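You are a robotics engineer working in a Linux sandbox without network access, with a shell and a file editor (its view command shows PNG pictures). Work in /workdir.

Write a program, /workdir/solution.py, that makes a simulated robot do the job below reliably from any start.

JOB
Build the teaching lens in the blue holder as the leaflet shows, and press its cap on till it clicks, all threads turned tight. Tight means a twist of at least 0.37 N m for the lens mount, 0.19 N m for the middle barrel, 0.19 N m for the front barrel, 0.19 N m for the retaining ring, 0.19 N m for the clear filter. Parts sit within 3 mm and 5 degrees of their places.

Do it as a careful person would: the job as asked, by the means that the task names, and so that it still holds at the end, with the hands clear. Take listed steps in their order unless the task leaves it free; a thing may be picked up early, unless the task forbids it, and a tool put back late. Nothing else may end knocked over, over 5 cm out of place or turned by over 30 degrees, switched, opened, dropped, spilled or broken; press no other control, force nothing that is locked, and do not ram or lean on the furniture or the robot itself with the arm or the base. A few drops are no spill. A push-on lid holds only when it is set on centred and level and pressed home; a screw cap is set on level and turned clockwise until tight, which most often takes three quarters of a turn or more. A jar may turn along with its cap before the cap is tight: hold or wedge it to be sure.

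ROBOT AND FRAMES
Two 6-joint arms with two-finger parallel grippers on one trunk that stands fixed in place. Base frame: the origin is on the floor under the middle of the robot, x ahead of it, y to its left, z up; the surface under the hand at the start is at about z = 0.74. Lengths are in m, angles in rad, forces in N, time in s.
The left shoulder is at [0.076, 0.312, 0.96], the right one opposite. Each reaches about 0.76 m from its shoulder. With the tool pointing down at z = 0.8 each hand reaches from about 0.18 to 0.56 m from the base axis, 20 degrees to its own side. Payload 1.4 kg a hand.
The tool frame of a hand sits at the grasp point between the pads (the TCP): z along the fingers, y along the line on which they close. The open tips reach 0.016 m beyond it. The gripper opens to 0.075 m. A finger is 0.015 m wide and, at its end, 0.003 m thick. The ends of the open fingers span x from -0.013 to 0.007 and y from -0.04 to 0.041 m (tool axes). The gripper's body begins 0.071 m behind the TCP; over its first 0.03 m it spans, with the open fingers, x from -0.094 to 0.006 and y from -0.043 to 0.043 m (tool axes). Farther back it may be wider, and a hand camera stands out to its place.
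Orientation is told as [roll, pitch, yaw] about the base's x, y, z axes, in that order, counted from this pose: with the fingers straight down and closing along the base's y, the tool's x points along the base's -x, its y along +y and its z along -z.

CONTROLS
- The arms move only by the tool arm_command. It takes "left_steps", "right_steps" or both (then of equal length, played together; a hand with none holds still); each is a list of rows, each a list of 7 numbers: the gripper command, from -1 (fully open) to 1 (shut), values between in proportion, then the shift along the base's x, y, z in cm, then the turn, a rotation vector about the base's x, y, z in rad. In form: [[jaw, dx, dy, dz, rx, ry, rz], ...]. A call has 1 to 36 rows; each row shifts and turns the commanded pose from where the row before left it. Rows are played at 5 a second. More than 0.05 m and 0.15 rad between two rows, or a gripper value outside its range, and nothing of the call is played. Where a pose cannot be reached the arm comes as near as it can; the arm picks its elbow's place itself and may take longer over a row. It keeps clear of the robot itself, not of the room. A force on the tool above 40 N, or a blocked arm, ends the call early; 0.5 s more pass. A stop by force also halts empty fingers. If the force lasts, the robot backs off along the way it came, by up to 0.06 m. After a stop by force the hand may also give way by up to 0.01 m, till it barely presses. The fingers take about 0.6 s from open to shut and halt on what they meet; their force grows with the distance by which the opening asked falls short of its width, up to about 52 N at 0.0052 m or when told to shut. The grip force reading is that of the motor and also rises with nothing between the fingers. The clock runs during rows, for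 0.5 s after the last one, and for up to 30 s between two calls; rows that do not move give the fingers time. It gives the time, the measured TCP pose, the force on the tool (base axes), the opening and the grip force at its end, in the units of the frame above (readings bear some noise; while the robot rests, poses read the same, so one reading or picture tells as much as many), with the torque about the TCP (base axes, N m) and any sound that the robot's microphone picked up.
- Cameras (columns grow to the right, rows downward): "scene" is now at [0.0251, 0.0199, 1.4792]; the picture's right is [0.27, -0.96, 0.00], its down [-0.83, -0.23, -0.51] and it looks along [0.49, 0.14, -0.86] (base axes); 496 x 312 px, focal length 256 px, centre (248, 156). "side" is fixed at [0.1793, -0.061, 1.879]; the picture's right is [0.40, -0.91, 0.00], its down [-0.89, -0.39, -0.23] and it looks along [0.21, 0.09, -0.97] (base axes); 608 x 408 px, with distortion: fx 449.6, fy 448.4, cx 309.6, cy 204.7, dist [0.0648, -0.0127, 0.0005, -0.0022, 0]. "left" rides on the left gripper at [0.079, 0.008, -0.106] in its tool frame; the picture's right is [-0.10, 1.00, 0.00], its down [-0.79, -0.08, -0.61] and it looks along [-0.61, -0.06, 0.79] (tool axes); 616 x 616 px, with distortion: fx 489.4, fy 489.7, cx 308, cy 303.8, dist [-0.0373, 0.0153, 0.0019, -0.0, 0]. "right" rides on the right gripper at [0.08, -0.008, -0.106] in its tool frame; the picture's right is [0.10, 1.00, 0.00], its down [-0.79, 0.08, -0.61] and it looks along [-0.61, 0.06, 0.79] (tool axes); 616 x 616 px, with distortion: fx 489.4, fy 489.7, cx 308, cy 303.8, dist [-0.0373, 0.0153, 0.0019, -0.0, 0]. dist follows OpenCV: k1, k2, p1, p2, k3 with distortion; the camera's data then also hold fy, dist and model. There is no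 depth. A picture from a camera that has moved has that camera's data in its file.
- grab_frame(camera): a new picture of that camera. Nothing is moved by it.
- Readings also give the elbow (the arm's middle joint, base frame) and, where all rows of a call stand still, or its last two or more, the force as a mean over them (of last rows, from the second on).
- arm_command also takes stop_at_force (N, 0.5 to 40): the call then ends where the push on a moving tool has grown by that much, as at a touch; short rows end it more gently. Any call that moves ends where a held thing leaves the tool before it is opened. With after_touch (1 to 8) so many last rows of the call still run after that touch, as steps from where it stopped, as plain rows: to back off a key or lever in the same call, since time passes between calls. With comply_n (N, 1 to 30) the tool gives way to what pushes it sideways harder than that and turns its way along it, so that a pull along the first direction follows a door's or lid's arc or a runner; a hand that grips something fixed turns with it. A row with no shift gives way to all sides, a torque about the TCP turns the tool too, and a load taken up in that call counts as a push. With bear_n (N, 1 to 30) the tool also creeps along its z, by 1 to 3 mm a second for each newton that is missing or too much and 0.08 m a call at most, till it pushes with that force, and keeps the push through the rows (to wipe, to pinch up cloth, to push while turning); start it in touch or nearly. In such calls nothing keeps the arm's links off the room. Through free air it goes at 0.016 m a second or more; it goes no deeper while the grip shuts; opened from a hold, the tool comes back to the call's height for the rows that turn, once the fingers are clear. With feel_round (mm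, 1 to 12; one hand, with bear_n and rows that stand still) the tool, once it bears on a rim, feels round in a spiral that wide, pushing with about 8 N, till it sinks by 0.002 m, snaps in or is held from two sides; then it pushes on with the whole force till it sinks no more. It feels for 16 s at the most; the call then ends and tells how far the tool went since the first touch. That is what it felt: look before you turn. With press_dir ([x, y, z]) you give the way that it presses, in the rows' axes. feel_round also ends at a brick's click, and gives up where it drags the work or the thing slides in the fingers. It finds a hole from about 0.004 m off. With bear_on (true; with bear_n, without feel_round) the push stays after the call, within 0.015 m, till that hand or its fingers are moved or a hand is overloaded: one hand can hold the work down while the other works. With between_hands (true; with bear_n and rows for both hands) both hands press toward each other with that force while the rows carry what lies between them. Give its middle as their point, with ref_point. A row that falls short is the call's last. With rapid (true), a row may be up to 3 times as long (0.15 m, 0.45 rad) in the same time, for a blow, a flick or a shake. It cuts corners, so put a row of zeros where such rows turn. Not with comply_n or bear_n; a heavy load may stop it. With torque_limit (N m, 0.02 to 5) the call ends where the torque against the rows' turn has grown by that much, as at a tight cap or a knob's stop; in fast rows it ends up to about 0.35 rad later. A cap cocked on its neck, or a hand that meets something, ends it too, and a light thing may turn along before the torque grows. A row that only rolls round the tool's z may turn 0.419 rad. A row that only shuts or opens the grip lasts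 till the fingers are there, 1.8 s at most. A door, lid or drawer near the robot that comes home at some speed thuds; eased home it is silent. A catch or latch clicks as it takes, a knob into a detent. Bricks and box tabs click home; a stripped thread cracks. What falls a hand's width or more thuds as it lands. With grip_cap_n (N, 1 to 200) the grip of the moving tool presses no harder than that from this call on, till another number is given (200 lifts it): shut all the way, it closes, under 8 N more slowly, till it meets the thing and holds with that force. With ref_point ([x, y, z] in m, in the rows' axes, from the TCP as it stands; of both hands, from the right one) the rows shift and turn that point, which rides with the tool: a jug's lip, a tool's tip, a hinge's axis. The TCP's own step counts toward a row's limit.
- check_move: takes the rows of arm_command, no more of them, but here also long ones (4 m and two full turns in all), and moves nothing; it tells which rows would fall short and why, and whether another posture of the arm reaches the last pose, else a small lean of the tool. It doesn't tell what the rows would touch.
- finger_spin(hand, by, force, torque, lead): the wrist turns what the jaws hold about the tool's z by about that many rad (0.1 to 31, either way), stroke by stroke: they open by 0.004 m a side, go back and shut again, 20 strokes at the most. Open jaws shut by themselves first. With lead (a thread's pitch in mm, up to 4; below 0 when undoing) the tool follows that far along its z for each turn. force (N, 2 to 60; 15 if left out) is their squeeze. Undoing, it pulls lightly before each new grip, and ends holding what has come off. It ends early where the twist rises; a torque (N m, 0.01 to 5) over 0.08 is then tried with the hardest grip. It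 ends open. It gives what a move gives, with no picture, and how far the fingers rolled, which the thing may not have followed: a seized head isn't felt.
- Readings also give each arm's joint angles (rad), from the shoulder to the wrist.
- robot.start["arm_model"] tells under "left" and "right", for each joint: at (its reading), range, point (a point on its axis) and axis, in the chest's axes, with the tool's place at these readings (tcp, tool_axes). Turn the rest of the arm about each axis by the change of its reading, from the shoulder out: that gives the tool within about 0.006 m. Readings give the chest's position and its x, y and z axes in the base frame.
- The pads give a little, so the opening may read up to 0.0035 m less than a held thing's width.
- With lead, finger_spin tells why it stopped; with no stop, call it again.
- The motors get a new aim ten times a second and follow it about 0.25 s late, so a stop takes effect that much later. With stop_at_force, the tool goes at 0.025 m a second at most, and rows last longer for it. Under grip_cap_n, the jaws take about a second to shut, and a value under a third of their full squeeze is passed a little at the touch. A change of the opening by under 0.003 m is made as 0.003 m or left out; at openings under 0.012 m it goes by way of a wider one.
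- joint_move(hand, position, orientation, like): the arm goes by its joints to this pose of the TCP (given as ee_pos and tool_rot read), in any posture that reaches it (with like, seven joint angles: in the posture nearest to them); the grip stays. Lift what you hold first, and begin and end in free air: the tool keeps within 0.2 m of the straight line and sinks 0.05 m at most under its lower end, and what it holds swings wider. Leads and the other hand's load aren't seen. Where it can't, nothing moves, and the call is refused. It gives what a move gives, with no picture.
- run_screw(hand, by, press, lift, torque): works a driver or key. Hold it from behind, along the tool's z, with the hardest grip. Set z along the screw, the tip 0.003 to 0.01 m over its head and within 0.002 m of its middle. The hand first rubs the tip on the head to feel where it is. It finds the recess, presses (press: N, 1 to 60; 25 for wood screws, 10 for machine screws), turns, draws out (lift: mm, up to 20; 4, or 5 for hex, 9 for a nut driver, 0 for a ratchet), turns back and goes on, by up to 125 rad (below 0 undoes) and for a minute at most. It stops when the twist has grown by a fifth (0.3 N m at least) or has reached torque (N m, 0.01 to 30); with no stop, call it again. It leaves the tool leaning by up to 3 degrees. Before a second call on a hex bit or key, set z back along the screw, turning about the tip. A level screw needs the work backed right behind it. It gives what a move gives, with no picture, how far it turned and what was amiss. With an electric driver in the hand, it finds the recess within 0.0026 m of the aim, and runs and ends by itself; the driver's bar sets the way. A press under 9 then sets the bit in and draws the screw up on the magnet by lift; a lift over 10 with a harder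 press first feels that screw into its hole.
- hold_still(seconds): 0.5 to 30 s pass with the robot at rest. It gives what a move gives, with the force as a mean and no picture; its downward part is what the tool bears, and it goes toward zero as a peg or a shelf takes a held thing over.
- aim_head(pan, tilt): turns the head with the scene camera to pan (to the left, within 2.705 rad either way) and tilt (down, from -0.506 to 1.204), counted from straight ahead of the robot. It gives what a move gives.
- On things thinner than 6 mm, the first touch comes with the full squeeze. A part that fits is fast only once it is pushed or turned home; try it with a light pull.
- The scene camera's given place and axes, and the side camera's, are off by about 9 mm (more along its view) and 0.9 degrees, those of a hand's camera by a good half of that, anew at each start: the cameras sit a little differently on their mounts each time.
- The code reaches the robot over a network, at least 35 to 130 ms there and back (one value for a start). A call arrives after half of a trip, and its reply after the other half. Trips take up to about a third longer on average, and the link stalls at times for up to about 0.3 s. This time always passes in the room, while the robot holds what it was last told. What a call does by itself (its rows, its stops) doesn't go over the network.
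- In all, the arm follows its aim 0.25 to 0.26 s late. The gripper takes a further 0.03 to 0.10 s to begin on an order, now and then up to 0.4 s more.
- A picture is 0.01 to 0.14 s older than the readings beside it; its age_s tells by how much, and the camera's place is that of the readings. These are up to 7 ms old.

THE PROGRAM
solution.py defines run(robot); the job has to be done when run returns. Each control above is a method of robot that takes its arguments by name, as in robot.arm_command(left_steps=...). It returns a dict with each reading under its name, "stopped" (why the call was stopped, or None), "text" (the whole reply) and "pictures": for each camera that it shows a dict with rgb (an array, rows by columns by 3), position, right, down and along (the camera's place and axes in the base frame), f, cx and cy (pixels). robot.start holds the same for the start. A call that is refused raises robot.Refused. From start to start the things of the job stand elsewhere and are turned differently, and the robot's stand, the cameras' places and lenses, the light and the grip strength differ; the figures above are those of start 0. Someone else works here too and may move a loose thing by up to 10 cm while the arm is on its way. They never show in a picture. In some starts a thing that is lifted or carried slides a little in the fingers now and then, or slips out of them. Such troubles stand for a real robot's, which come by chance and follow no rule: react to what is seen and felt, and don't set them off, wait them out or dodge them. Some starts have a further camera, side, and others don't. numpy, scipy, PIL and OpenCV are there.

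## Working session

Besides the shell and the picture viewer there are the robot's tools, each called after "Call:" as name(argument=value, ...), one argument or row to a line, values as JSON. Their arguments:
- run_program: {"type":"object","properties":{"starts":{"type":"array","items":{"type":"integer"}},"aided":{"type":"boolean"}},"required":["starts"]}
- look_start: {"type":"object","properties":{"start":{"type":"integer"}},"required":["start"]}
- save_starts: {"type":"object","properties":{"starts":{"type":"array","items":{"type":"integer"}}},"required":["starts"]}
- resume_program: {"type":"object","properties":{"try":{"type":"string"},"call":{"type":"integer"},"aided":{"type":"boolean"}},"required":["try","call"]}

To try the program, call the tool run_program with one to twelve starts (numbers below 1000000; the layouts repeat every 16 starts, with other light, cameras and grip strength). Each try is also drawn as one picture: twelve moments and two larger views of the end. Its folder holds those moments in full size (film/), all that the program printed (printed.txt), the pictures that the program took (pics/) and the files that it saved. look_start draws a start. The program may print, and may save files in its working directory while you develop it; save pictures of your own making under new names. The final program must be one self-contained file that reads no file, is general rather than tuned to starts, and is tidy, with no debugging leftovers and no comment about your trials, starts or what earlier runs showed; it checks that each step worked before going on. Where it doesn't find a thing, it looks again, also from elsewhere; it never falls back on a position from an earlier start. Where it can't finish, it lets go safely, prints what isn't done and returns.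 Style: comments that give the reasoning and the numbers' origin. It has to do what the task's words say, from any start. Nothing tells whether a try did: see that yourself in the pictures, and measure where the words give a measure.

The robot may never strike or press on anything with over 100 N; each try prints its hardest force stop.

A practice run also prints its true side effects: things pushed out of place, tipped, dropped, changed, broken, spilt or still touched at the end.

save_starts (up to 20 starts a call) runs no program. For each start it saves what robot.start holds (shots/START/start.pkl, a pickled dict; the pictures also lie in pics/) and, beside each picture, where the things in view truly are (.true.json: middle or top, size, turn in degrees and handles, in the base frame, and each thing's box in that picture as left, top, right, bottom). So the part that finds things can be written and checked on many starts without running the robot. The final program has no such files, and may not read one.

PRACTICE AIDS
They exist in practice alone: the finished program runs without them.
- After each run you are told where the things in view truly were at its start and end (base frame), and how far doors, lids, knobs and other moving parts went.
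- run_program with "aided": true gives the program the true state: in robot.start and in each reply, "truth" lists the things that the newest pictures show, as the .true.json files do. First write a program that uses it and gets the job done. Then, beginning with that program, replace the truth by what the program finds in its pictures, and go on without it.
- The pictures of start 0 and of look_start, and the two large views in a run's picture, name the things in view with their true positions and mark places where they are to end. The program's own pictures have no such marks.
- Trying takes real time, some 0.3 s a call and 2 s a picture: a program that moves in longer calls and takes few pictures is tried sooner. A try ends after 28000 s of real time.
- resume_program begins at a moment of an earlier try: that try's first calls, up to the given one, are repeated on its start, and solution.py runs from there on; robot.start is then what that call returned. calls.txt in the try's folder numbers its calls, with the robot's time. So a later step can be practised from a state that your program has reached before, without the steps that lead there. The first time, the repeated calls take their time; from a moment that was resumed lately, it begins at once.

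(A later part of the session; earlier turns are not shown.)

View /workdir/v/a.png

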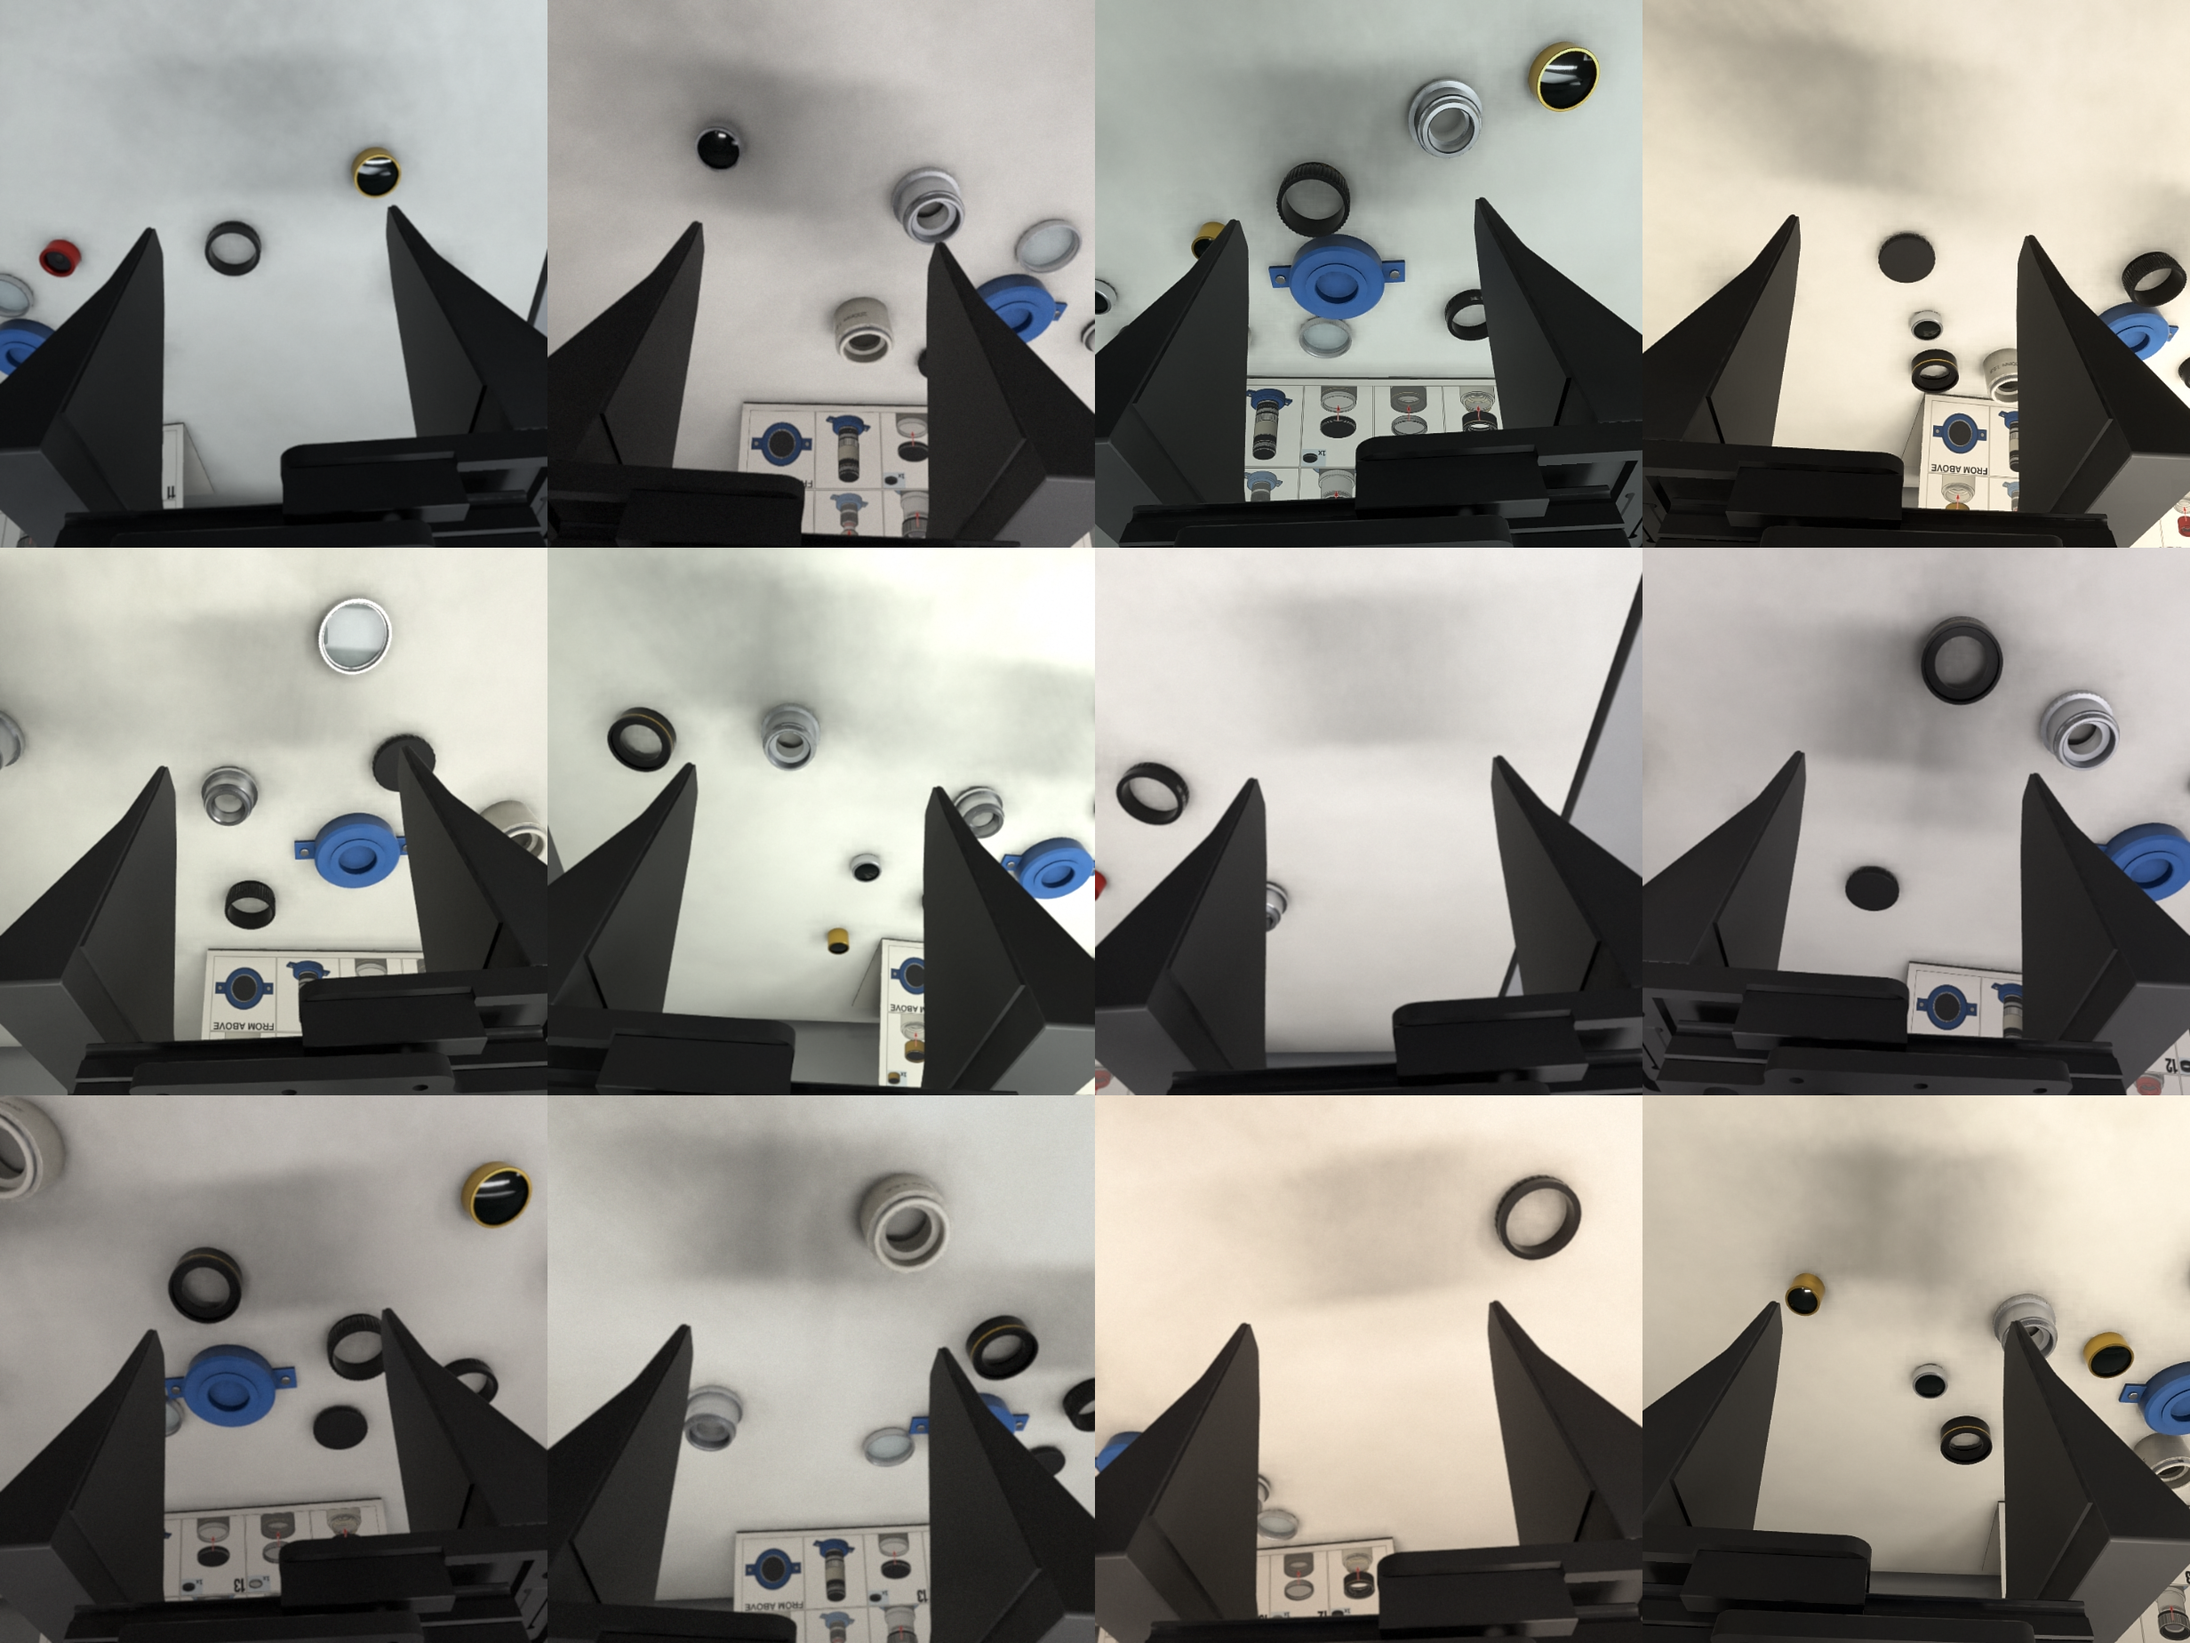

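```bash
cd /workdir; cat > solution.py <<'EOF'
import numpy as np, pickle, time, os
from scipy.spatial.transform import Rotation as Rot
def show(tag,r):
    print('==',tag, list(r['pictures'].keys()) if 'pictures' in r else None)
    print(r['text'])
def run(robot):
    print(os.getcwd(), [a for a in dir(robot) if not a.startswith('_')])
    s=robot.start
    print(s.keys())
    print(s.get('truth'))
    t=time.time()
    r=robot.arm_command(right_steps=[[-1,2,2,1,0,-0.1,0]]*5)
    print(time.time()-t, r.keys()); show('move',r)
    t=time.time()
    r=robot.grab_frame(camera='right'); print(time.time()-t, r.keys()); show('grab',r)
    r=robot.arm_command(right_steps=[[-1,2,2,0,0,-0.1,0]]*4)
    show('move',r)
    r=robot.grab_frame(camera='right')
    r=robot.check_move(right_steps=[[-1,30,0,0,0,0,0]]); print(r.keys()); show('check',r)
    r=robot.hold_still(seconds=1); show('hold',r)
    print(r.get('truth'))
    r=robot.aim_head(pan=0.2,tilt=0.7); show('head',r)
    r=robot.grab_frame(camera='scene')
EOF
```

```text
(no output)
```

Call:
run_program(
  starts=[0],
  aided=true,
)

```text
start 0: the program ran to its end; ended at 6 s after 8 calls; force stops 0; side effects: none; picture: runs/003_start0/film.png
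truly, at the start (base frame, m): small lens cell middle [0.593, 0.159, 0.752], turned -177.0 degrees; aperture ring middle [0.406, 0.411, 0.749], turned 56.0 degrees; iris unit middle [0.396, 0.232, 0.749], turned 161.0 degrees; flat lens cell middle [0.372, -0.147, 0.747], turned 145.0 degrees; focus ring middle [0.472, 0.61, 0.752], turned 13.0 degrees; large lens cell middle [0.34, 0.553, 0.75], turned -80.0 degrees; lens mount middle [0.545, 0.27, 0.757], turned -127.0 degrees; middle barrel middle [0.403, 0.022, 0.76], turned -147.0 degrees; front barrel middle [0.548, -0.007, 0.762], turned -44.0 degrees; retaining ring middle [0.651, -0.258, 0.751], turned 144.0 degrees; clear filter middle [0.439, 0.149, 0.745], turned -97.0 degrees; front cap middle [0.604, 0.097, 0.746], turned -175.0 degrees
truly, at the end (base frame, m): small lens cell middle [0.593, 0.159, 0.752], turned -177.0 degrees; aperture ring middle [0.406, 0.411, 0.749], turned 56.0 degrees; iris unit middle [0.396, 0.232, 0.749], turned 161.0 degrees; flat lens cell middle [0.372, -0.147, 0.747], turned 145.0 degrees; focus ring middle [0.472, 0.61, 0.752], turned 13.0 degrees; large lens cell middle [0.34, 0.553, 0.75], turned -80.0 degrees; lens mount middle [0.545, 0.27, 0.757], turned -127.0 degrees; middle barrel middle [0.403, 0.022, 0.76], turned -147.0 degrees; front barrel middle [0.548, -0.007, 0.762], turned -44.0 degrees; retaining ring middle [0.651, -0.258, 0.751], turned 144.0 degrees; clear filter middle [0.439, 0.149, 0.745], turned -97.0 degrees; front cap middle [0.604, 0.097, 0.746], turned -175.0 degrees; leaflet middle [0.791, 0.086, 0.873], turned -88.0 degrees
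], 'yaw': -177.0, 'tilt': 0, 'foot_top_z': [0.74, 0.764]}, {'name': 'aperture ring', 'centre': [0.406, 0.411, 0.749], 'size': [0.057, 0.057, 0.018], 'yaw': 56.0, 'tilt': 0, 'foot_top_z': [0.74, 0.757]}, {'name': 'iris unit', 'centre': [0.396, 0.232, 0.749], 'size': [0.036, 0.036, 0.018], 'yaw': 161.0, 'tilt': 0, 'foot_top_z': [0.74, 0.758]}, {'name': 'flat lens cell', 'centre': [0.372, -0.147, 0.747], 'size': [0.036, 0.036, 0.015], 'yaw': 145.0, 'tilt': 0, 'foot_top_z': [0.74, 0.755]}, {'name': 'focus ring', 'centre': [0.472, 0.61, 0.752], 'size': [0.058, 0.058, 0.024], 'yaw': 13.0, 'tilt': 0, 'foot_top_z': [0.74, 0.764]}, {'name': 'large lens cell', 'centre': [0.34, 0.553, 0.75], 'size': [0.042, 0.042, 0.02], 'yaw': -80.0, 'tilt': 0, 'foot_top_z': [0.74, 0.76]}, {'name': 'lens mount', 'centre': [0.545, 0.27, 0.757], 'size': [0.054, 0.054, 0.034], 'yaw': -127.0, 'tilt': 0, 'foot_top_z': [0.74, 0.774]}, {'name': 'middle barrel', 'centre': [0.403, 0.022, 0.76], 'size': [0.057, 0.057, 0.04], 'yaw': -147.0, 'tilt': 0, 'foot_top_z': [0.74, 0.78]}, {'name': 'front barrel', 'centre': [0.548, -0.007, 0.762], 'size': [0.058, 0.058, 0.044], 'yaw': -44.0, 'tilt': 0, 'foot_top_z': [0.74, 0.784]}, {'name': 'retaining ring', 'centre': [0.651, -0.258, 0.751], 'size': [0.058, 0.058, 0.022], 'yaw': 144.0, 'tilt': 0, 'foot_top_z': [0.74, 0.762]}, {'name': 'clear filter', 'centre': [0.439, 0.149, 0.745], 'size': [0.056, 0.056, 0.01], 'yaw': -97.0, 'tilt': 0, 'foot_top_z': [0.74, 0.75]}, {'name': 'front cap', 'centre': [0.604, 0.097, 0.746], 'size': [0.057, 0.057, 0.012], 'yaw': -175.0, 'tilt': 0, 'foot_top_z': [0.74, 0.752]}, {'name': 'leaflet', 'centre': [0.791, 0.086, 0.873], 'size': [0.42, 0.193, 0.265], 'yaw': -88.0, 'tilt': 0, 'foot_top_z': [0.74, 1.005]}]
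== head []
clock: 5.9
left_ee_pos: [0.2492, 0.4722, 1.0168]
left_tool_rot: [0.012, 0.002, 0.0]
left_force: [-0.2, 0.4, 0.4]
left_ft_torque: [0.01, -0.05, -0.01]
left_opening: 0.075
left_finger_force: 0.1
left_joint angles: [-0.63, 0.07, 0.0, 1.607, 1.457, 1.581, -0.63]
left_elbow: [0.091, 0.3228, 1.223]
right_ee_pos: [0.4998, 0.09, 1.0098]
right_tool_rot: [-0.009, -0.881, 0.003]
right_force: [0.5, 2.4, 0.3]
right_ft_torque: [-0.01, 0.02, 0.03]
right_opening: 0.075
right_finger_force: 0.1
right_joint angles: [0.855, 1.016, 0.0, 0.351, 1.108, 2.196, 0.632]
right_elbow: [0.22, -0.1161, 1.099]
chest position: [-0.0001, 0.0, 0.96]
chest axes: [[1.0, 0.0, 0.0], [0.0, 1.0, 0.0], [0.0, 0.0, 1.0]]
head pan, tilt: [0.201, 0.7]
```

```bash
cd /workdir; ls -R runs/003_start0; cat runs/003_start0/calls.txt; cut -c1-600 runs/003_start0/printed.txt | head -120
```

```text
runs/003_start0:
calls.txt
film
film.png
pics
printed.txt
solution.py

runs/003_start0/film:
00_0s.png
01_0s.png
02_6s.png
03_6s.png
04_6s.png
05_6s.png
06_6s.png
07_6s.png
08_6s.png
09_6s.png
10_6s.png
11_6s.png

runs/003_start0/pics:
000_left.json
000_left.png
000_right.json
000_right.png
000_scene.json
000_scene.png
000_side.json
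000_side.png
002_right.json
002_right.png
004_right.json
004_right.png
009_scene.json
009_scene.png
1 1.6 s arm_command
2 1.6 s grab_frame
3 3.0 s arm_command
4 3.0 s grab_frame
5 3.1 s check_move
6 4.7 s hold_still
7 5.9 s aim_head
8 6.0 s grab_frame
/workdir/runs/003_start0 ['Refused', 'start']
dict_keys(['stopped', 'text', 'clock', 'left_ee_pos', 'left_tool_rot', 'left_force', 'left_ft_torque', 'left_opening', 'left_finger_force', 'left_joint angles', 'left_elbow', 'right_ee_pos', 'right_tool_rot', 'right_force', 'right_ft_torque', 'right_opening', 'right_finger_force', 'right_joint angles', 'right_elbow', 'chest position', 'chest axes', 'head pan, tilt', 'truth', 'pictures', 'arm_model'])
[{'name': 'small lens cell', 'centre': [0.593, 0.159, 0.752], 'size': [0.03, 0.03, 0.024], 'yaw': -177.0, 'tilt': 0, 'foot_top_z': [0.74, 0.764]}, {'name': 'aperture ring', 'centre': [0.406, 0.411, 0.749], 'size': [0.057, 0.057, 0.018], 'yaw': 56.0, 'tilt': 0, 'foot_top_z': [0.74, 0.757]}, {'name': 'iris unit', 'centre': [0.396, 0.232, 0.749], 'size': [0.036, 0.036, 0.018], 'yaw': 161.0, 'tilt': 0, 'foot_top_z': [0.74, 0.758]}, {'name': 'flat lens cell', 'centre': [0.372, -0.147, 0.747], 'size': [0.036, 0.036, 0.015], 'yaw': 145.0, 'tilt': 0, 'foot_top_z': [0.74, 0.755]}, {'name': 'focus ring'
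1.1214947700500488 dict_keys(['stopped', 'text', 'clock', 'left_ee_pos', 'left_tool_rot', 'left_force', 'left_ft_torque', 'left_opening', 'left_finger_force', 'left_joint angles', 'left_elbow', 'right_ee_pos', 'right_tool_rot', 'right_force', 'right_ft_torque', 'right_opening', 'right_finger_force', 'right_joint angles', 'right_elbow', "right joints allow a turn about the tool's z of", 'chest position', 'chest axes', 'head pan, tilt', 'truth', 'pictures'])
== move []
clock: 1.6
left_ee_pos: [0.2491, 0.4723, 1.0168]
left_tool_rot: [0.012, 0.002, 0.0]
left_force: [-0.1, 0.7, -0.8]
left_ft_torque: [0.01, 0.01, 0.03]
left_opening: 0.075
left_finger_force: 0.1
left_joint angles: [-0.63, 0.07, 0.0, 1.607, 1.457, 1.581, -0.63]
left_elbow: [0.091, 0.3228, 1.223]
right_ee_pos: [0.4212, 0.0097, 1.0142]
right_tool_rot: [0.004, -0.492, 0.0]
right_force: [-3.0, -3.6, -2.9]
right_ft_torque: [0.05, 0.0, -0.01]
right_opening: 0.075
right_finger_force: 0.1
right_joint angles: [0.766, 0.651, 0.0, 0.836, 1.283, 1.902, 0.702]
right_elbow: [0.1902, -0.175, 1.1701]
right joints allow a turn about the tool's z of: [1.222, -2.793]
chest position: [-0.0001, 0.0, 0.96]
chest axes: [[1.0, 0.0, 0.0], [0.0, 1.0, 0.0], [0.0, 0.0, 1.0]]
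head pan, tilt: [0.274, 1.037]
1.550426721572876 dict_keys(['stopped', 'text', 'taken', 'truth', 'pictures'])
== grab ['right']
taken
== move []
clock: 3.0
left_ee_pos: [0.2492, 0.4722, 1.0168]
left_tool_rot: [0.012, 0.002, 0.0]
left_force: [0.3, 0.1, 0.9]
left_ft_torque: [-0.02, 0.01, -0.02]
left_opening: 0.075
left_finger_force: 0.0
left_joint angles: [-0.63, 0.07, 0.0, 1.607, 1.457, 1.581, -0.63]
left_elbow: [0.091, 0.3228, 1.223]
right_ee_pos: [0.499, 0.0885, 1.0096]
right_tool_rot: [-0.016, -0.876, 0.011]
right_force: [-1.6, -2.0, 0.0]
right_ft_torque: [0.02, 0.04, 0.03]
right_opening: 0.075
right_finger_force: 0.0
right_joint angles: [0.855, 1.011, 0.0, 0.36, 1.112, 2.197, 0.632]
right_elbow: [0.2201, -0.116, 1.1]
right joints allow a turn about the tool's z of: [1.396, 0.0]
chest position: [-0.0001, 0.0, 0.96]
chest axes: [[1.0, 0.0, 0.0], [0.0, 1.0, 0.0], [0.0, 0.0, 1.0]]
head pan, tilt: [0.274, 1.037]
dict_keys(['stopped', 'text', 'right hand would fall short', 'truth', 'pictures'])
== check []
right hand would fall short: row 1 (row 1: the arm can't take that pose from this posture; short by 0.295 m and 0.0 rad; no clear posture reaches the last pose from here)
== hold []
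clock: 4.7
left_ee_pos: [0.2492, 0.4722, 1.0168]
left_tool_rot: [0.012, 0.002, 0.0]
left_force: [-0.1, 1.1, -0.3]
left_mean force: [-0.04, -0.26, -0.14]
left_ft_torque: [-0.01, 0.0, -0.02]
left_opening: 0.075
left_finger_force: 0.0
left_joint angles: [-0.63, 0.07, 0.0, 1.607, 1.457, 1.581, -0.63]
left_elbow: [0.091, 0.3228, 1.223]
right_ee_pos: [0.4999, 0.09, 1.0099]
right_tool_rot: [-0.007, -0.881, 0.003]
right_force: [0.2, -0.2, 0.4]
right_mean force: [1.18, 1.17, 0.55]
right_ft_torque: [0.0, 0.06, -0.04]
right_opening: 0.075
right_finger_force: 0.0
right_joint angles: [0.855, 1.016, 0.0, 0.351, 1.108, 2.196, 0.632]
right_elbow: [0.22, -0.1161, 1.099]
chest position: [-0.0001, 0.0, 0.96]
chest axes: [[1.0, 0.0, 0.0], [0.0, 1.0, 0.0], [0.0, 0.0, 1.0]]
head pan, tilt: [0.274, 1.037]
[{'name': 'small lens cell', 'centre': [0.593, 0.159, 0.752], 'size': [0.03, 0.03, 0.024], 'yaw': -177.0, 'tilt': 0, 'foot_top_z': [0.74, 0.764]}, {'name': 'aperture ring', 'centre': [0.406, 0.411, 0.749], 'size': [0.057, 0.057, 0.018], 'yaw': 56.0, 'tilt': 0, 'foot_top_z': [0.74, 0.757]}, {'name': 'iris unit', 'centre': [0.396, 0.232, 0.749], 'size': [0.036, 0.036, 0.018], 'yaw': 161.0, 'tilt': 0, 'foot_top_z': [0.74, 0.758]}, {'name': 'flat lens cell', 'centre': [0.372, -0.147, 0.747], 'size': [0.036, 0.036, 0.015], 'yaw': 145.0, 'tilt': 0, 'foot_top_z': [0.74, 0.755]}, {'name': 'focus ring'
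== head []
clock: 5.9
left_ee_pos: [0.2492, 0.4722, 1.0168]
left_tool_rot: [0.012, 0.002, 0.0]
left_force: [-0.2, 0.4, 0.4]
left_ft_torque: [0.01, -0.05, -0.01]
left_opening: 0.075
left_finger_force: 0.1
left_joint angles: [-0.63, 0.07, 0.0, 1.607, 1.457, 1.581, -0.63]
left_elbow: [0.091, 0.3228, 1.223]
right_ee_pos: [0.4998, 0.09, 1.0098]
right_tool_rot: [-0.009, -0.881, 0.003]
right_force: [0.5, 2.4, 0.3]
right_ft_torque: [-0.01, 0.02, 0.03]
right_opening: 0.075
right_finger_force: 0.1
right_joint angles: [0.855, 1.016, 0.0, 0.351, 1.108, 2.196, 0.632]
right_elbow: [0.22, -0.1161, 1.099]
chest position: [-0.0001, 0.0, 0.96]
chest axes: [[1.0, 0.0, 0.0], [0.0, 1.0, 0.0], [0.0, 0.0, 1.0]]
head pan, tilt: [0.201, 0.7]
```

```bash
cd /workdir; python3 -c "
import cv2,numpy as np
a=cv2.imread('runs/003_start0/pics/002_right.png');b=cv2.imread('runs/003_start0/pics/004_right.png')
cv2.imwrite('v/a.png',cv2.resize(np.hstack([a[::-1,::-1],b[::-1,::-1]]),None,fx=1.6,fy=1.6,interpolation=cv2.INTER_CUBIC))
"; cat runs/003_start0/pics/004_right.json
```

```text
{"position": [0.3658, 0.0809, 1.0154], "right": [-0.06, 0.9944, -0.0873], "down": [0.0362, 0.0895, 0.9953], "along": [0.9975, 0.0566, -0.0414], "f": 489.4, "cx": 308.0, "cy": 303.8, "fy": 489.7, "dist": [-0.0373, 0.0153, 0.0019, -0.0, 0], "model": "radial", "age_s": 0.035}
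```

View /workdir/v/a.png

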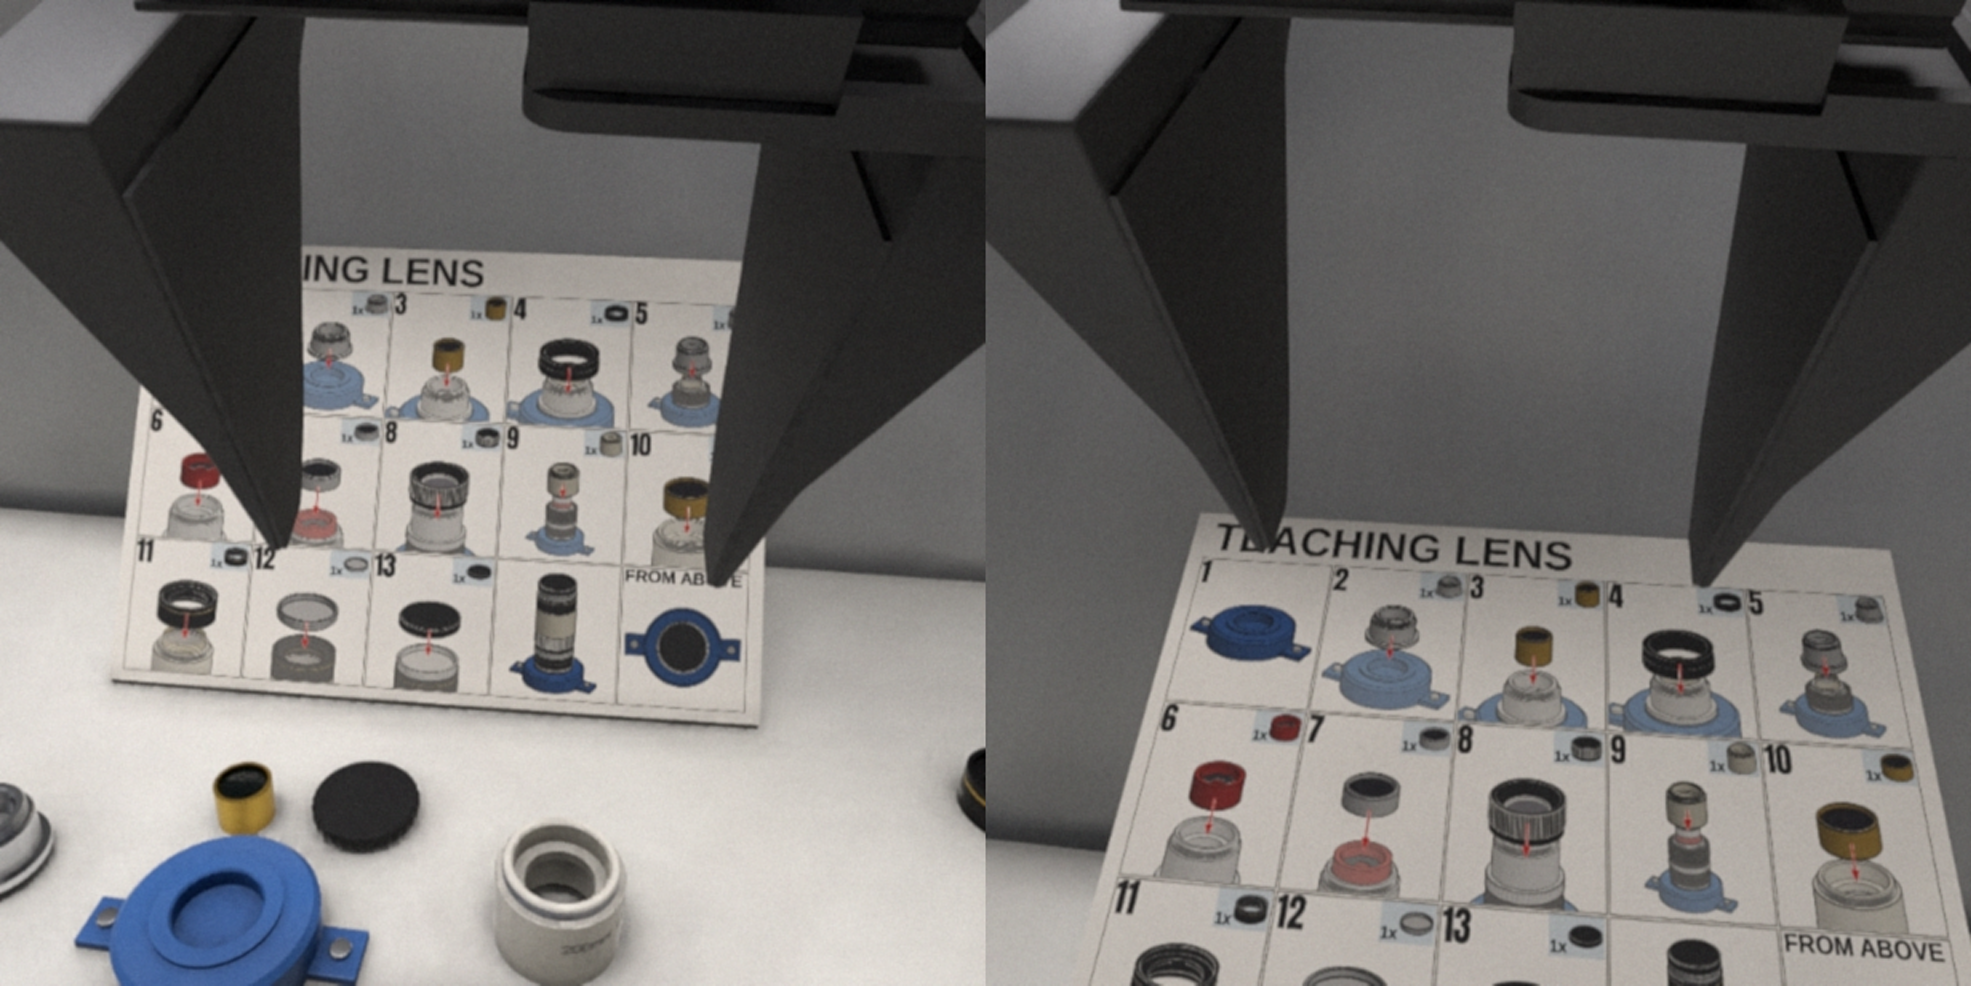

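View /workdir/runs/003_start0/film.png

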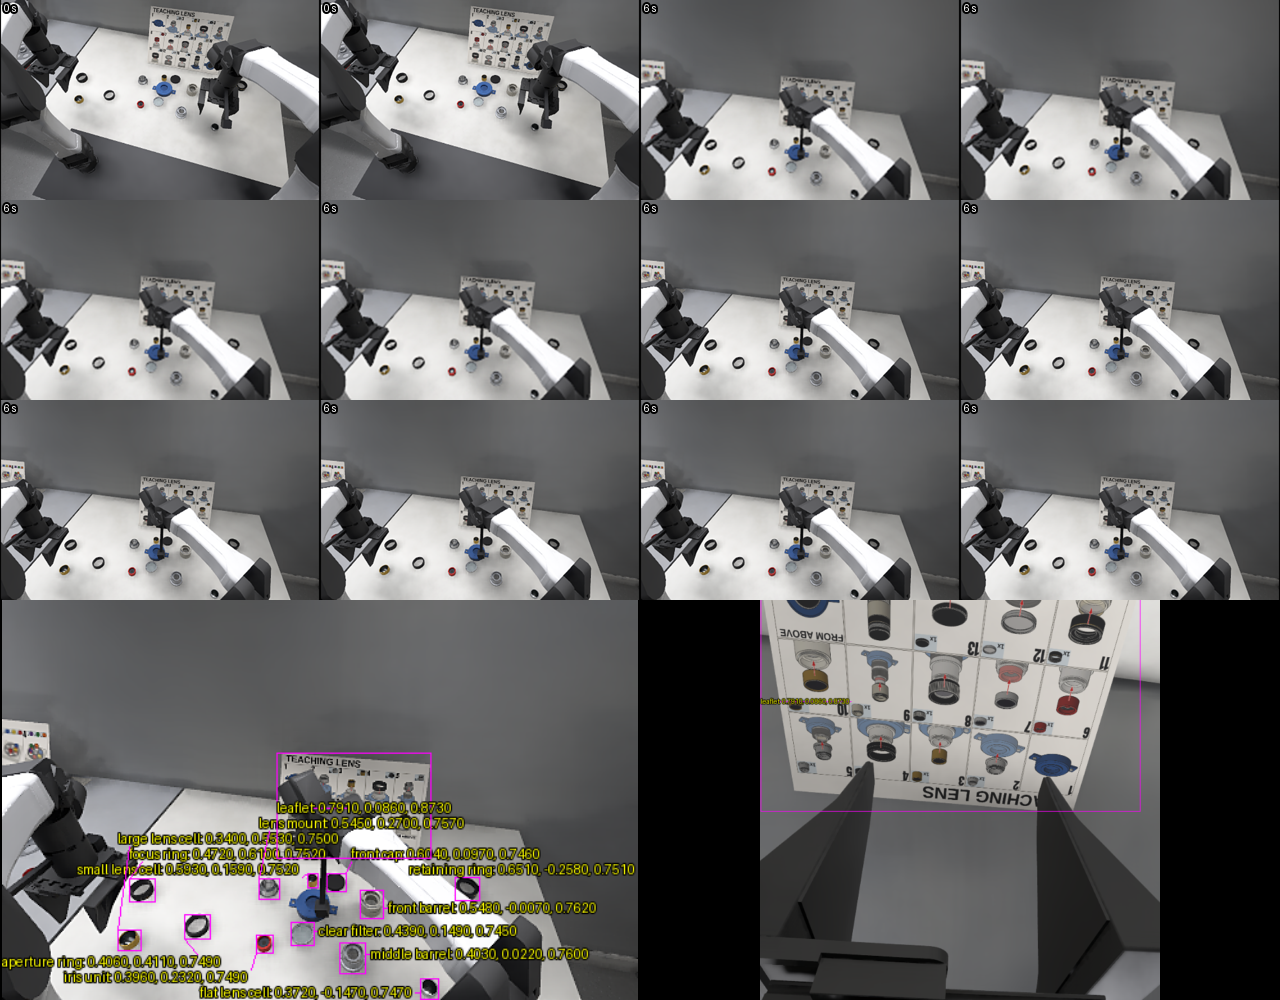

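```bash
cd /workdir; mkdir -p dev; cat > dev/t1.py <<'EOF'
import pickle,cv2,numpy as np,json,glob
def rays(p,uv):
    K=np.array([[p['f'],0,p['cx']],[0,p.get('fy',p['f']),p['cy']],[0,0,1]])
    n=cv2.undistortPoints(np.array(uv,float).reshape(-1,1,2),K,np.array(p.get('dist',np.zeros(5)),float)).reshape(-1,2)
    return n[:,:1]*p['right']+n[:,1:]*p['down']+p['along']
for s in range(16):
    d=pickle.load(open(f'shots/{s}/start.pkl','rb'))
    out=[]
    for c in ['scene','side']:
        p=d['pictures'][c]; im=p['rgb'].astype(int)
        m=((im[...,2]-im[...,0]>35)&(im[...,2]-im[...,1]>15)).astype(np.uint8)
        n,l,st,ce=cv2.connectedComponentsWithStats(m)
        best=None
        for i in np.argsort(-st[1:,4])[:4]+1:
            r=rays(p,[ce[i]])[0]; P=p['position']+r*(0.755-p['position'][2])/r[2]
            if 0.3<P[0]<0.66 and abs(P[1])<0.5: best=(P[:2].round(3),st[i,4]);break
        out.append(best)
    th={}
    for f in glob.glob(f'shots/{s}/pics/*.true.json'):
        for t in json.load(open(f))['things']: th[t['name']]=t
    far=sorted([(round(min(np.hypot(t['centre'][0]-.06,t['centre'][1]-y) for y in(.3,-.3)),2),k[:7]) for k,t in th.items() if k!='leaflet'])[::-1][:5]
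    P=max([o for o in out if o],key=lambda o:o[1])[0]
    print(s,out,'dl %.3f dr %.3f'%(np.hypot(P[0]-.06,P[1]-.3),np.hypot(P[0]-.06,P[1]+.3)),[(float(a),b) for a,b in far])
for s in (0,1,2):
    d=pickle.load(open(f'shots/{s}/start.pkl','rb'))
    print(d['arm_model']['left'])
    print({k:v for k,v in d['pictures']['left'].items() if k!='rgb'})
EOF
python3 dev/t1.py
```

```text
0 [(array([0.511, 0.135]), np.int32(469)), (array([0.519, 0.128]), np.int32(1001))] dl 0.490 dr 0.628 [(0.59, 'retaini'), (0.58, 'front c'), (0.57, 'front b'), (0.55, 'small l'), (0.52, 'focus r')]
1 [(array([0.519, 0.243]), np.int32(243)), (array([0.515, 0.249]), np.int32(1311))] dl 0.458 dr 0.713 [(0.61, 'retaini'), (0.57, 'iris un'), (0.57, 'front b'), (0.56, 'flat le'), (0.55, 'clear f')]
2 [(array([0.504, 0.231]), np.int32(92)), (array([0.518, 0.231]), np.int32(565))] dl 0.463 dr 0.701 [(0.69, 'small l'), (0.65, 'apertur'), (0.57, 'large l'), (0.56, 'focus r'), (0.56, 'flat le')]
3 [(array([0.508, 0.051]), np.int32(462)), (array([0.516, 0.051]), np.int32(594))] dl 0.520 dr 0.575 [(0.62, 'clear f'), (0.56, 'large l'), (0.54, 'front c'), (0.49, 'lens mo'), (0.48, 'iris un')]
4 [(array([0.52 , 0.148]), np.int32(290)), (array([0.534, 0.134]), np.int32(638))] dl 0.502 dr 0.643 [(0.62, 'iris un'), (0.55, 'small l'), (0.55, 'clear f'), (0.53, 'front c'), (0.49, 'apertur')]
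5 [(array([0.51 , 0.149]), np.int32(421)), (array([0.526, 0.138]), np.int32(384))] dl 0.475 dr 0.636 [(0.62, 'front c'), (0.6, 'clear f'), (0.58, 'retaini'), (0.57, 'front b'), (0.53, 'lens mo')]
6 [(array([0.534, 0.259]), np.int32(286)), (array([0.521, 0.249]), np.int32(713))] dl 0.464 dr 0.717 [(0.63, 'iris un'), (0.61, 'retaini'), (0.59, 'small l'), (0.58, 'front b'), (0.57, 'front c')]
7 [(array([0.515, 0.146]), np.int32(376)), (array([0.526, 0.134]), np.int32(1125))] dl 0.495 dr 0.637 [(0.61, 'apertur'), (0.57, 'retaini'), (0.57, 'clear f'), (0.55, 'front b'), (0.53, 'front c')]
8 [(array([0.524, 0.136]), np.int32(363)), (array([0.514, 0.143]), np.int32(743))] dl 0.480 dr 0.634 [(0.65, 'iris un'), (0.61, 'middle '), (0.6, 'retaini'), (0.59, 'lens mo'), (0.56, 'clear f')]
9 [(array([0.523, 0.141]), np.int32(423)), (array([0.525, 0.139]), np.int32(553))] dl 0.492 dr 0.639 [(0.71, 'retaini'), (0.6, 'clear f'), (0.57, 'front c'), (0.53, 'front b'), (0.46, 'small l')]
10 [(array([0.518, 0.128]), np.int32(83)), (array([0.528, 0.169]), np.int32(80))] dl 0.489 dr 0.627 [(0.63, 'small l'), (0.61, 'lens mo'), (0.59, 'clear f'), (0.58, 'middle '), (0.55, 'front c')]
11 [(array([0.512, 0.118]), np.int32(218)), (array([0.513, 0.143]), np.int32(676))] dl 0.479 dr 0.634 [(0.63, 'front c'), (0.62, 'front b'), (0.55, 'retaini'), (0.54, 'small l'), (0.54, 'large l')]
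12 [(array([0.525, 0.086]), np.int32(484)), (array([0.508, 0.074]), np.int32(862))] dl 0.502 dr 0.584 [(0.64, 'middle '), (0.61, 'large l'), (0.58, 'clear f'), (0.53, 'front b'), (0.52, 'retaini')]
13 [(array([0.525, 0.24 ]), np.int32(264)), (array([0.523, 0.251]), np.int32(1039))] dl 0.466 dr 0.720 [(0.62, 'clear f'), (0.56, 'focus r'), (0.51, 'large l'), (0.51, 'front b'), (0.5, 'retaini')]
14 [(array([0.513, 0.136]), np.int32(70)), (array([0.51 , 0.126]), np.int32(769))] dl 0.482 dr 0.620 [(0.58, 'focus r'), (0.55, 'front c'), (0.54, 'retaini'), (0.46, 'large l'), (0.43, 'flat le')]
15 [(array([0.52 , 0.065]), np.int32(309)), (array([0.523, 0.037]), np.int32(954))] dl 0.532 dr 0.573 [(0.66, 'front c'), (0.61, 'iris un'), (0.54, 'lens mo'), (0.5, 'front b'), (0.48, 'flat le')]
{'at': [-0.62989, 0.07069, 0.0, 1.60675, 1.4584, 1.58144, -0.63024], 'range': [[-2.58309, 3.01942], [-1.53589, 2.05949], [0.0, 0.0], [0.03491, 3.05433], [-1.53589, 1.53589], [0.03491, 3.10669], [-2.05949, 2.05949]], 'point': [[0.06, 0.3, -0.0409], [0.0762, 0.3118, 0.0], [0.0762, 0.3118, 0.0], [0.0912, 0.3227, 0.2633], [0.2932, 0.47, 0.297], [0.3255, 0.4935, 0.2232], [0.2935, 0.4707, 0.1877]], 'axis': [[0.0, 0.0, -1.0], [-0.5891, 0.8081, 0.0], [0.0, 0.0, 0.0], [-0.5891, 0.8081, 0.0], [-0.5891, 0.8081, 0.0], [0.808, 0.5891, 0.0059], [0.0015, -0.0121, 0.9999]], 'slides': [False, False, False, False, False, False, False], 'tcp': [0.2493, 0.4723, 0.0567], 'tool_axes': [[-1.0, 0.0002, 0.0015], [0.0002, 0.9999, 0.0121], [-0.0015, 0.0121, -0.9999]]}
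{'position': array([0.1698, 0.4797, 1.1244]), 'right': array([0.0975, 0.9951, 0.0131]), 'down': array([ 0.7879, -0.0852,  0.6098]), 'along': array([ 0.608 , -0.0491, -0.7924]), 'f': 489.4, 'cx': 308.0, 'cy': 303.8, 'fy': 489.7, 'dist': array([-0.0373,  0.0153,  0.0019, -0.    ,  0.    ]), 'model': 'radial', 'age_s': 0.033}
{'at': [0.08971, 0.20071, 0.0, 1.67744, 1.26816, 1.56643, 0.09163], 'range': [[-2.58309, 3.01942], [-1.53589, 2.05949], [0.0, 0.0], [0.03491, 3.05433], [-1.53589, 1.53589], [0.03491, 3.10669], [-2.05949, 2.05949]], 'point': [[0.06, 0.3, -0.0409], [0.0799, 0.2982, 0.0], [0.0799, 0.2982, 0.0], [0.1323, 0.2935, 0.2587], [0.383, 0.2709, 0.2418], [0.422, 0.2674, 0.1676], [0.3825, 0.2709, 0.1325]], 'axis': [[0.0, 0.0, -1.0], [0.0896, 0.996, 0.0], [0.0, 0.0, 0.0], [0.0896, 0.996, 0.0], [0.0896, 0.996, 0.0], [0.996, -0.0896, -0.0047], [0.005, 0.0039, 1.0]], 'slides': [False, False, False, False, False, False, False], 'tcp': [0.3378, 0.2703, 0.0017], 'tool_axes': [[-1.0, -0.0019, 0.005], [-0.002, 1.0, -0.0039], [-0.005, -0.0039, -1.0]]}
{'position': array([0.2578, 0.2787, 1.0697]), 'right': array([ 0.0957,  0.9954, -0.0041]), 'down': array([ 0.7896, -0.0734,  0.6092]), 'along': array([ 0.6062, -0.0616, -0.793 ]), 'f': 489.4, 'cx': 308.0, 'cy': 303.8, 'fy': 489.7, 'dist': array([-0.0373,  0.0153,  0.0019, -0.    ,  0.    ]), 'model': 'radial', 'age_s': 0.091}
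{'at': [0.45239, 0.11467, 0.0, 1.664, 1.35246, 1.57027, 0.45012], 'range': [[-2.58309, 3.01942], [-1.53589, 2.05949], [0.0, 0.0], [0.03491, 3.05433], [-1.53589, 1.53589], [0.03491, 3.10669], [-2.05949, 2.05949]], 'point': [[0.06, 0.3, -0.0409], [0.078, 0.2912, 0.0], [0.078, 0.2912, 0.0], [0.1052, 0.278, 0.2623], [0.3319, 0.1678, 0.2704], [0.3681, 0.1503, 0.1968], [0.3329, 0.1673, 0.1611]], 'axis': [[0.0, 0.0, -1.0], [0.4371, 0.8994, 0.0], [0.0, 0.0, 0.0], [0.4371, 0.8994, 0.0], [0.4371, 0.8994, 0.0], [0.8994, -0.437, 0.0105], [-0.0092, 0.0051, 0.9999]], 'slides': [False, False, False, False, False, False, False], 'tcp': [0.2901, 0.1668, 0.0297], 'tool_axes': [[-1.0, 0.0021, -0.0092], [0.0022, 1.0, -0.0051], [0.0092, -0.0051, -0.9999]]}
{'position': array([0.2106, 0.1755, 1.0963]), 'right': array([ 0.0998,  0.995 , -0.0039]), 'down': array([ 0.7808, -0.0759,  0.6201]), 'along': array([ 0.6167, -0.0649, -0.7845]), 'f': 489.4, 'cx': 308.0, 'cy': 303.8, 'fy': 489.7, 'dist': array([-0.0373,  0.0153,  0.0019, -0.    ,  0.    ]), 'model': 'radial', 'age_s': 0.113}
```

```bash
cd /workdir; cat > dev/t2.py <<'EOF'
import pickle,numpy as np
from scipy.spatial.transform import Rotation as Rot
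np.set_printoptions(precision=4,suppress=True,linewidth=150)
I=[0,1,3,4,5,6]
def canon(m):
    at=np.array(m['at'])[I];P=np.array(m['point'])[I];A=np.array(m['axis'])[I];A/=np.linalg.norm(A,axis=1)[:,None]
    tcp=np.array(m['tcp']);R=np.array(m['tool_axes']).T
    q0=np.array([0,0,np.pi/2,np.pi/2,np.pi/2,0])
    P=P.copy();A=A.copy()
    for i in range(6):
        r=Rot.from_rotvec(A[i]*(q0[i]-at[i])).as_matrix()
        for j in range(i+1,6):
            P[j]=P[i]+r@(P[j]-P[i]);A[j]=r@A[j]
        tcp=P[i]+r@(tcp-P[i]);R=r@R
    return P,A,tcp,R
for h in('left','right'):
    al=[canon(pickle.load(open(f'shots/{s}/start.pkl','rb'))['arm_model'][h]) for s in range(16)]
    for k in range(4):
        a=np.array([x[k] for x in al]);print(h,'PATR'[k],'\n',np.round(a.mean(0),5).tolist(),'sd',a.std(0).max())
    L=[]
    for s in range(16):
        d=pickle.load(open(f'shots/{s}/start.pkl','rb'));p=d['pictures'][h]
        R=Rot.from_euler('xyz',d[h+'_tool_rot']).as_matrix()@np.diag([-1,1,-1.])
        L.append(np.r_[R.T@(p['position']-d[h+'_ee_pos']),R.T@p['right'],R.T@p['down'],R.T@p['along']])
    L=np.array(L);print(L[:5]);print(L.mean(0));print(L.std(0))
EOF
python3 dev/t2.py
```

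```text
left P 
 [[0.06, 0.3, -0.0409], [0.08, 0.29998, -0.0], [0.08, 0.29998, 0.26401], [0.325, 0.29997, 0.324], [0.36449, 0.29999, 0.25], [0.32499, 0.3, 0.21471]] sd 3.7350892225536224e-05
left A 
 [[0.0, 0.0, -1.0], [1e-05, 1.0, 0.0], [1e-05, 1.0, -0.0], [1e-05, 1.0, -0.0], [1.0, 0.0, -3e-05], [2e-05, 2e-05, 1.0]] sd 9.177153662425794e-05
left T 
 [0.28099, 0.29998, 0.08371] sd 4.160011348773827e-05
left R 
 [[-1.00001, -2e-05, -2e-05], [-1e-05, 1.0, -2e-05], [2e-05, -2e-05, -0.99999]] sd 9.310642358251303e-05
[[ 0.0796  0.0089 -0.1073 -0.0975  0.9952 -0.0014 -0.7867 -0.0779 -0.6124 -0.6096 -0.0586  0.7905]
 [ 0.0805  0.0082 -0.1076 -0.0977  0.9952  0.0006 -0.7864 -0.0768 -0.6129 -0.61   -0.0604  0.7901]
 [ 0.0785  0.008  -0.1074 -0.0978  0.9952 -0.0002 -0.7865 -0.0774 -0.6127 -0.6097 -0.0597  0.7903]
 [ 0.0791  0.0085 -0.1073 -0.0967  0.9953  0.0005 -0.7865 -0.076  -0.613  -0.6101 -0.0597  0.7901]
 [ 0.0785  0.0072 -0.1074 -0.0968  0.9952 -0.     -0.7872 -0.0766 -0.612  -0.6091 -0.0592  0.7909]]
[ 0.0793  0.0079 -0.1075 -0.0975  0.9952  0.0001 -0.7867 -0.077  -0.6125 -0.6096 -0.0598  0.7905]
[0.0007 0.0007 0.0002 0.0008 0.0001 0.0008 0.0006 0.0008 0.0007 0.0007 0.0009 0.0006]
right P 
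 [[0.06, -0.3, -0.0409], [0.08002, -0.29998, 0.0], [0.07999, -0.29998, 0.264], [0.32499, -0.29998, 0.324], [0.3645, -0.3, 0.24999], [0.32501, -0.30001, 0.2147]] sd 4.049936260877117e-05
right A 
 [[0.0, 0.0, 1.0], [1e-05, 1.0, 0.0], [1e-05, 1.0, -0.0], [1e-05, 1.0, -0.0], [-1.0, 1e-05, -1e-05], [1e-05, 3e-05, -1.0]] sd 7.891773036548436e-05
right T 
 [0.28099, -0.30001, 0.0837] sd 4.341279721207235e-05
right R 
 [[-1.00001, 1e-05, 1e-05], [1e-05, 1.00001, 3e-05], [-2e-05, 2e-05, -1.00001]] sd 7.891865618276384e-05
[[ 0.0799 -0.008  -0.1063  0.0971  0.9953 -0.0019 -0.787   0.0756 -0.6122 -0.6092  0.0609  0.7908]
 [ 0.0792 -0.0082 -0.1064  0.0968  0.9953 -0.0001 -0.7863  0.0766 -0.6132 -0.6103  0.0595  0.79  ]
 [ 0.0799 -0.0077 -0.1064  0.0984  0.9951 -0.0004 -0.7864  0.0776 -0.613  -0.61    0.0607  0.7902]
 [ 0.0796 -0.0083 -0.1065  0.0993  0.995   0.0004 -0.7867  0.0788 -0.6123 -0.6093  0.0605  0.7905]
 [ 0.0797 -0.0069 -0.106   0.098   0.9952 -0.0005 -0.7867  0.0772 -0.6125 -0.6095  0.0605  0.7904]]
[ 0.0796 -0.0077 -0.1063  0.0977  0.9952 -0.0002 -0.7869  0.0771 -0.6123 -0.6093  0.0599  0.7907]
[0.0003 0.0004 0.0002 0.0009 0.0001 0.0011 0.0007 0.0011 0.0009 0.0009 0.0009 0.0007]
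```

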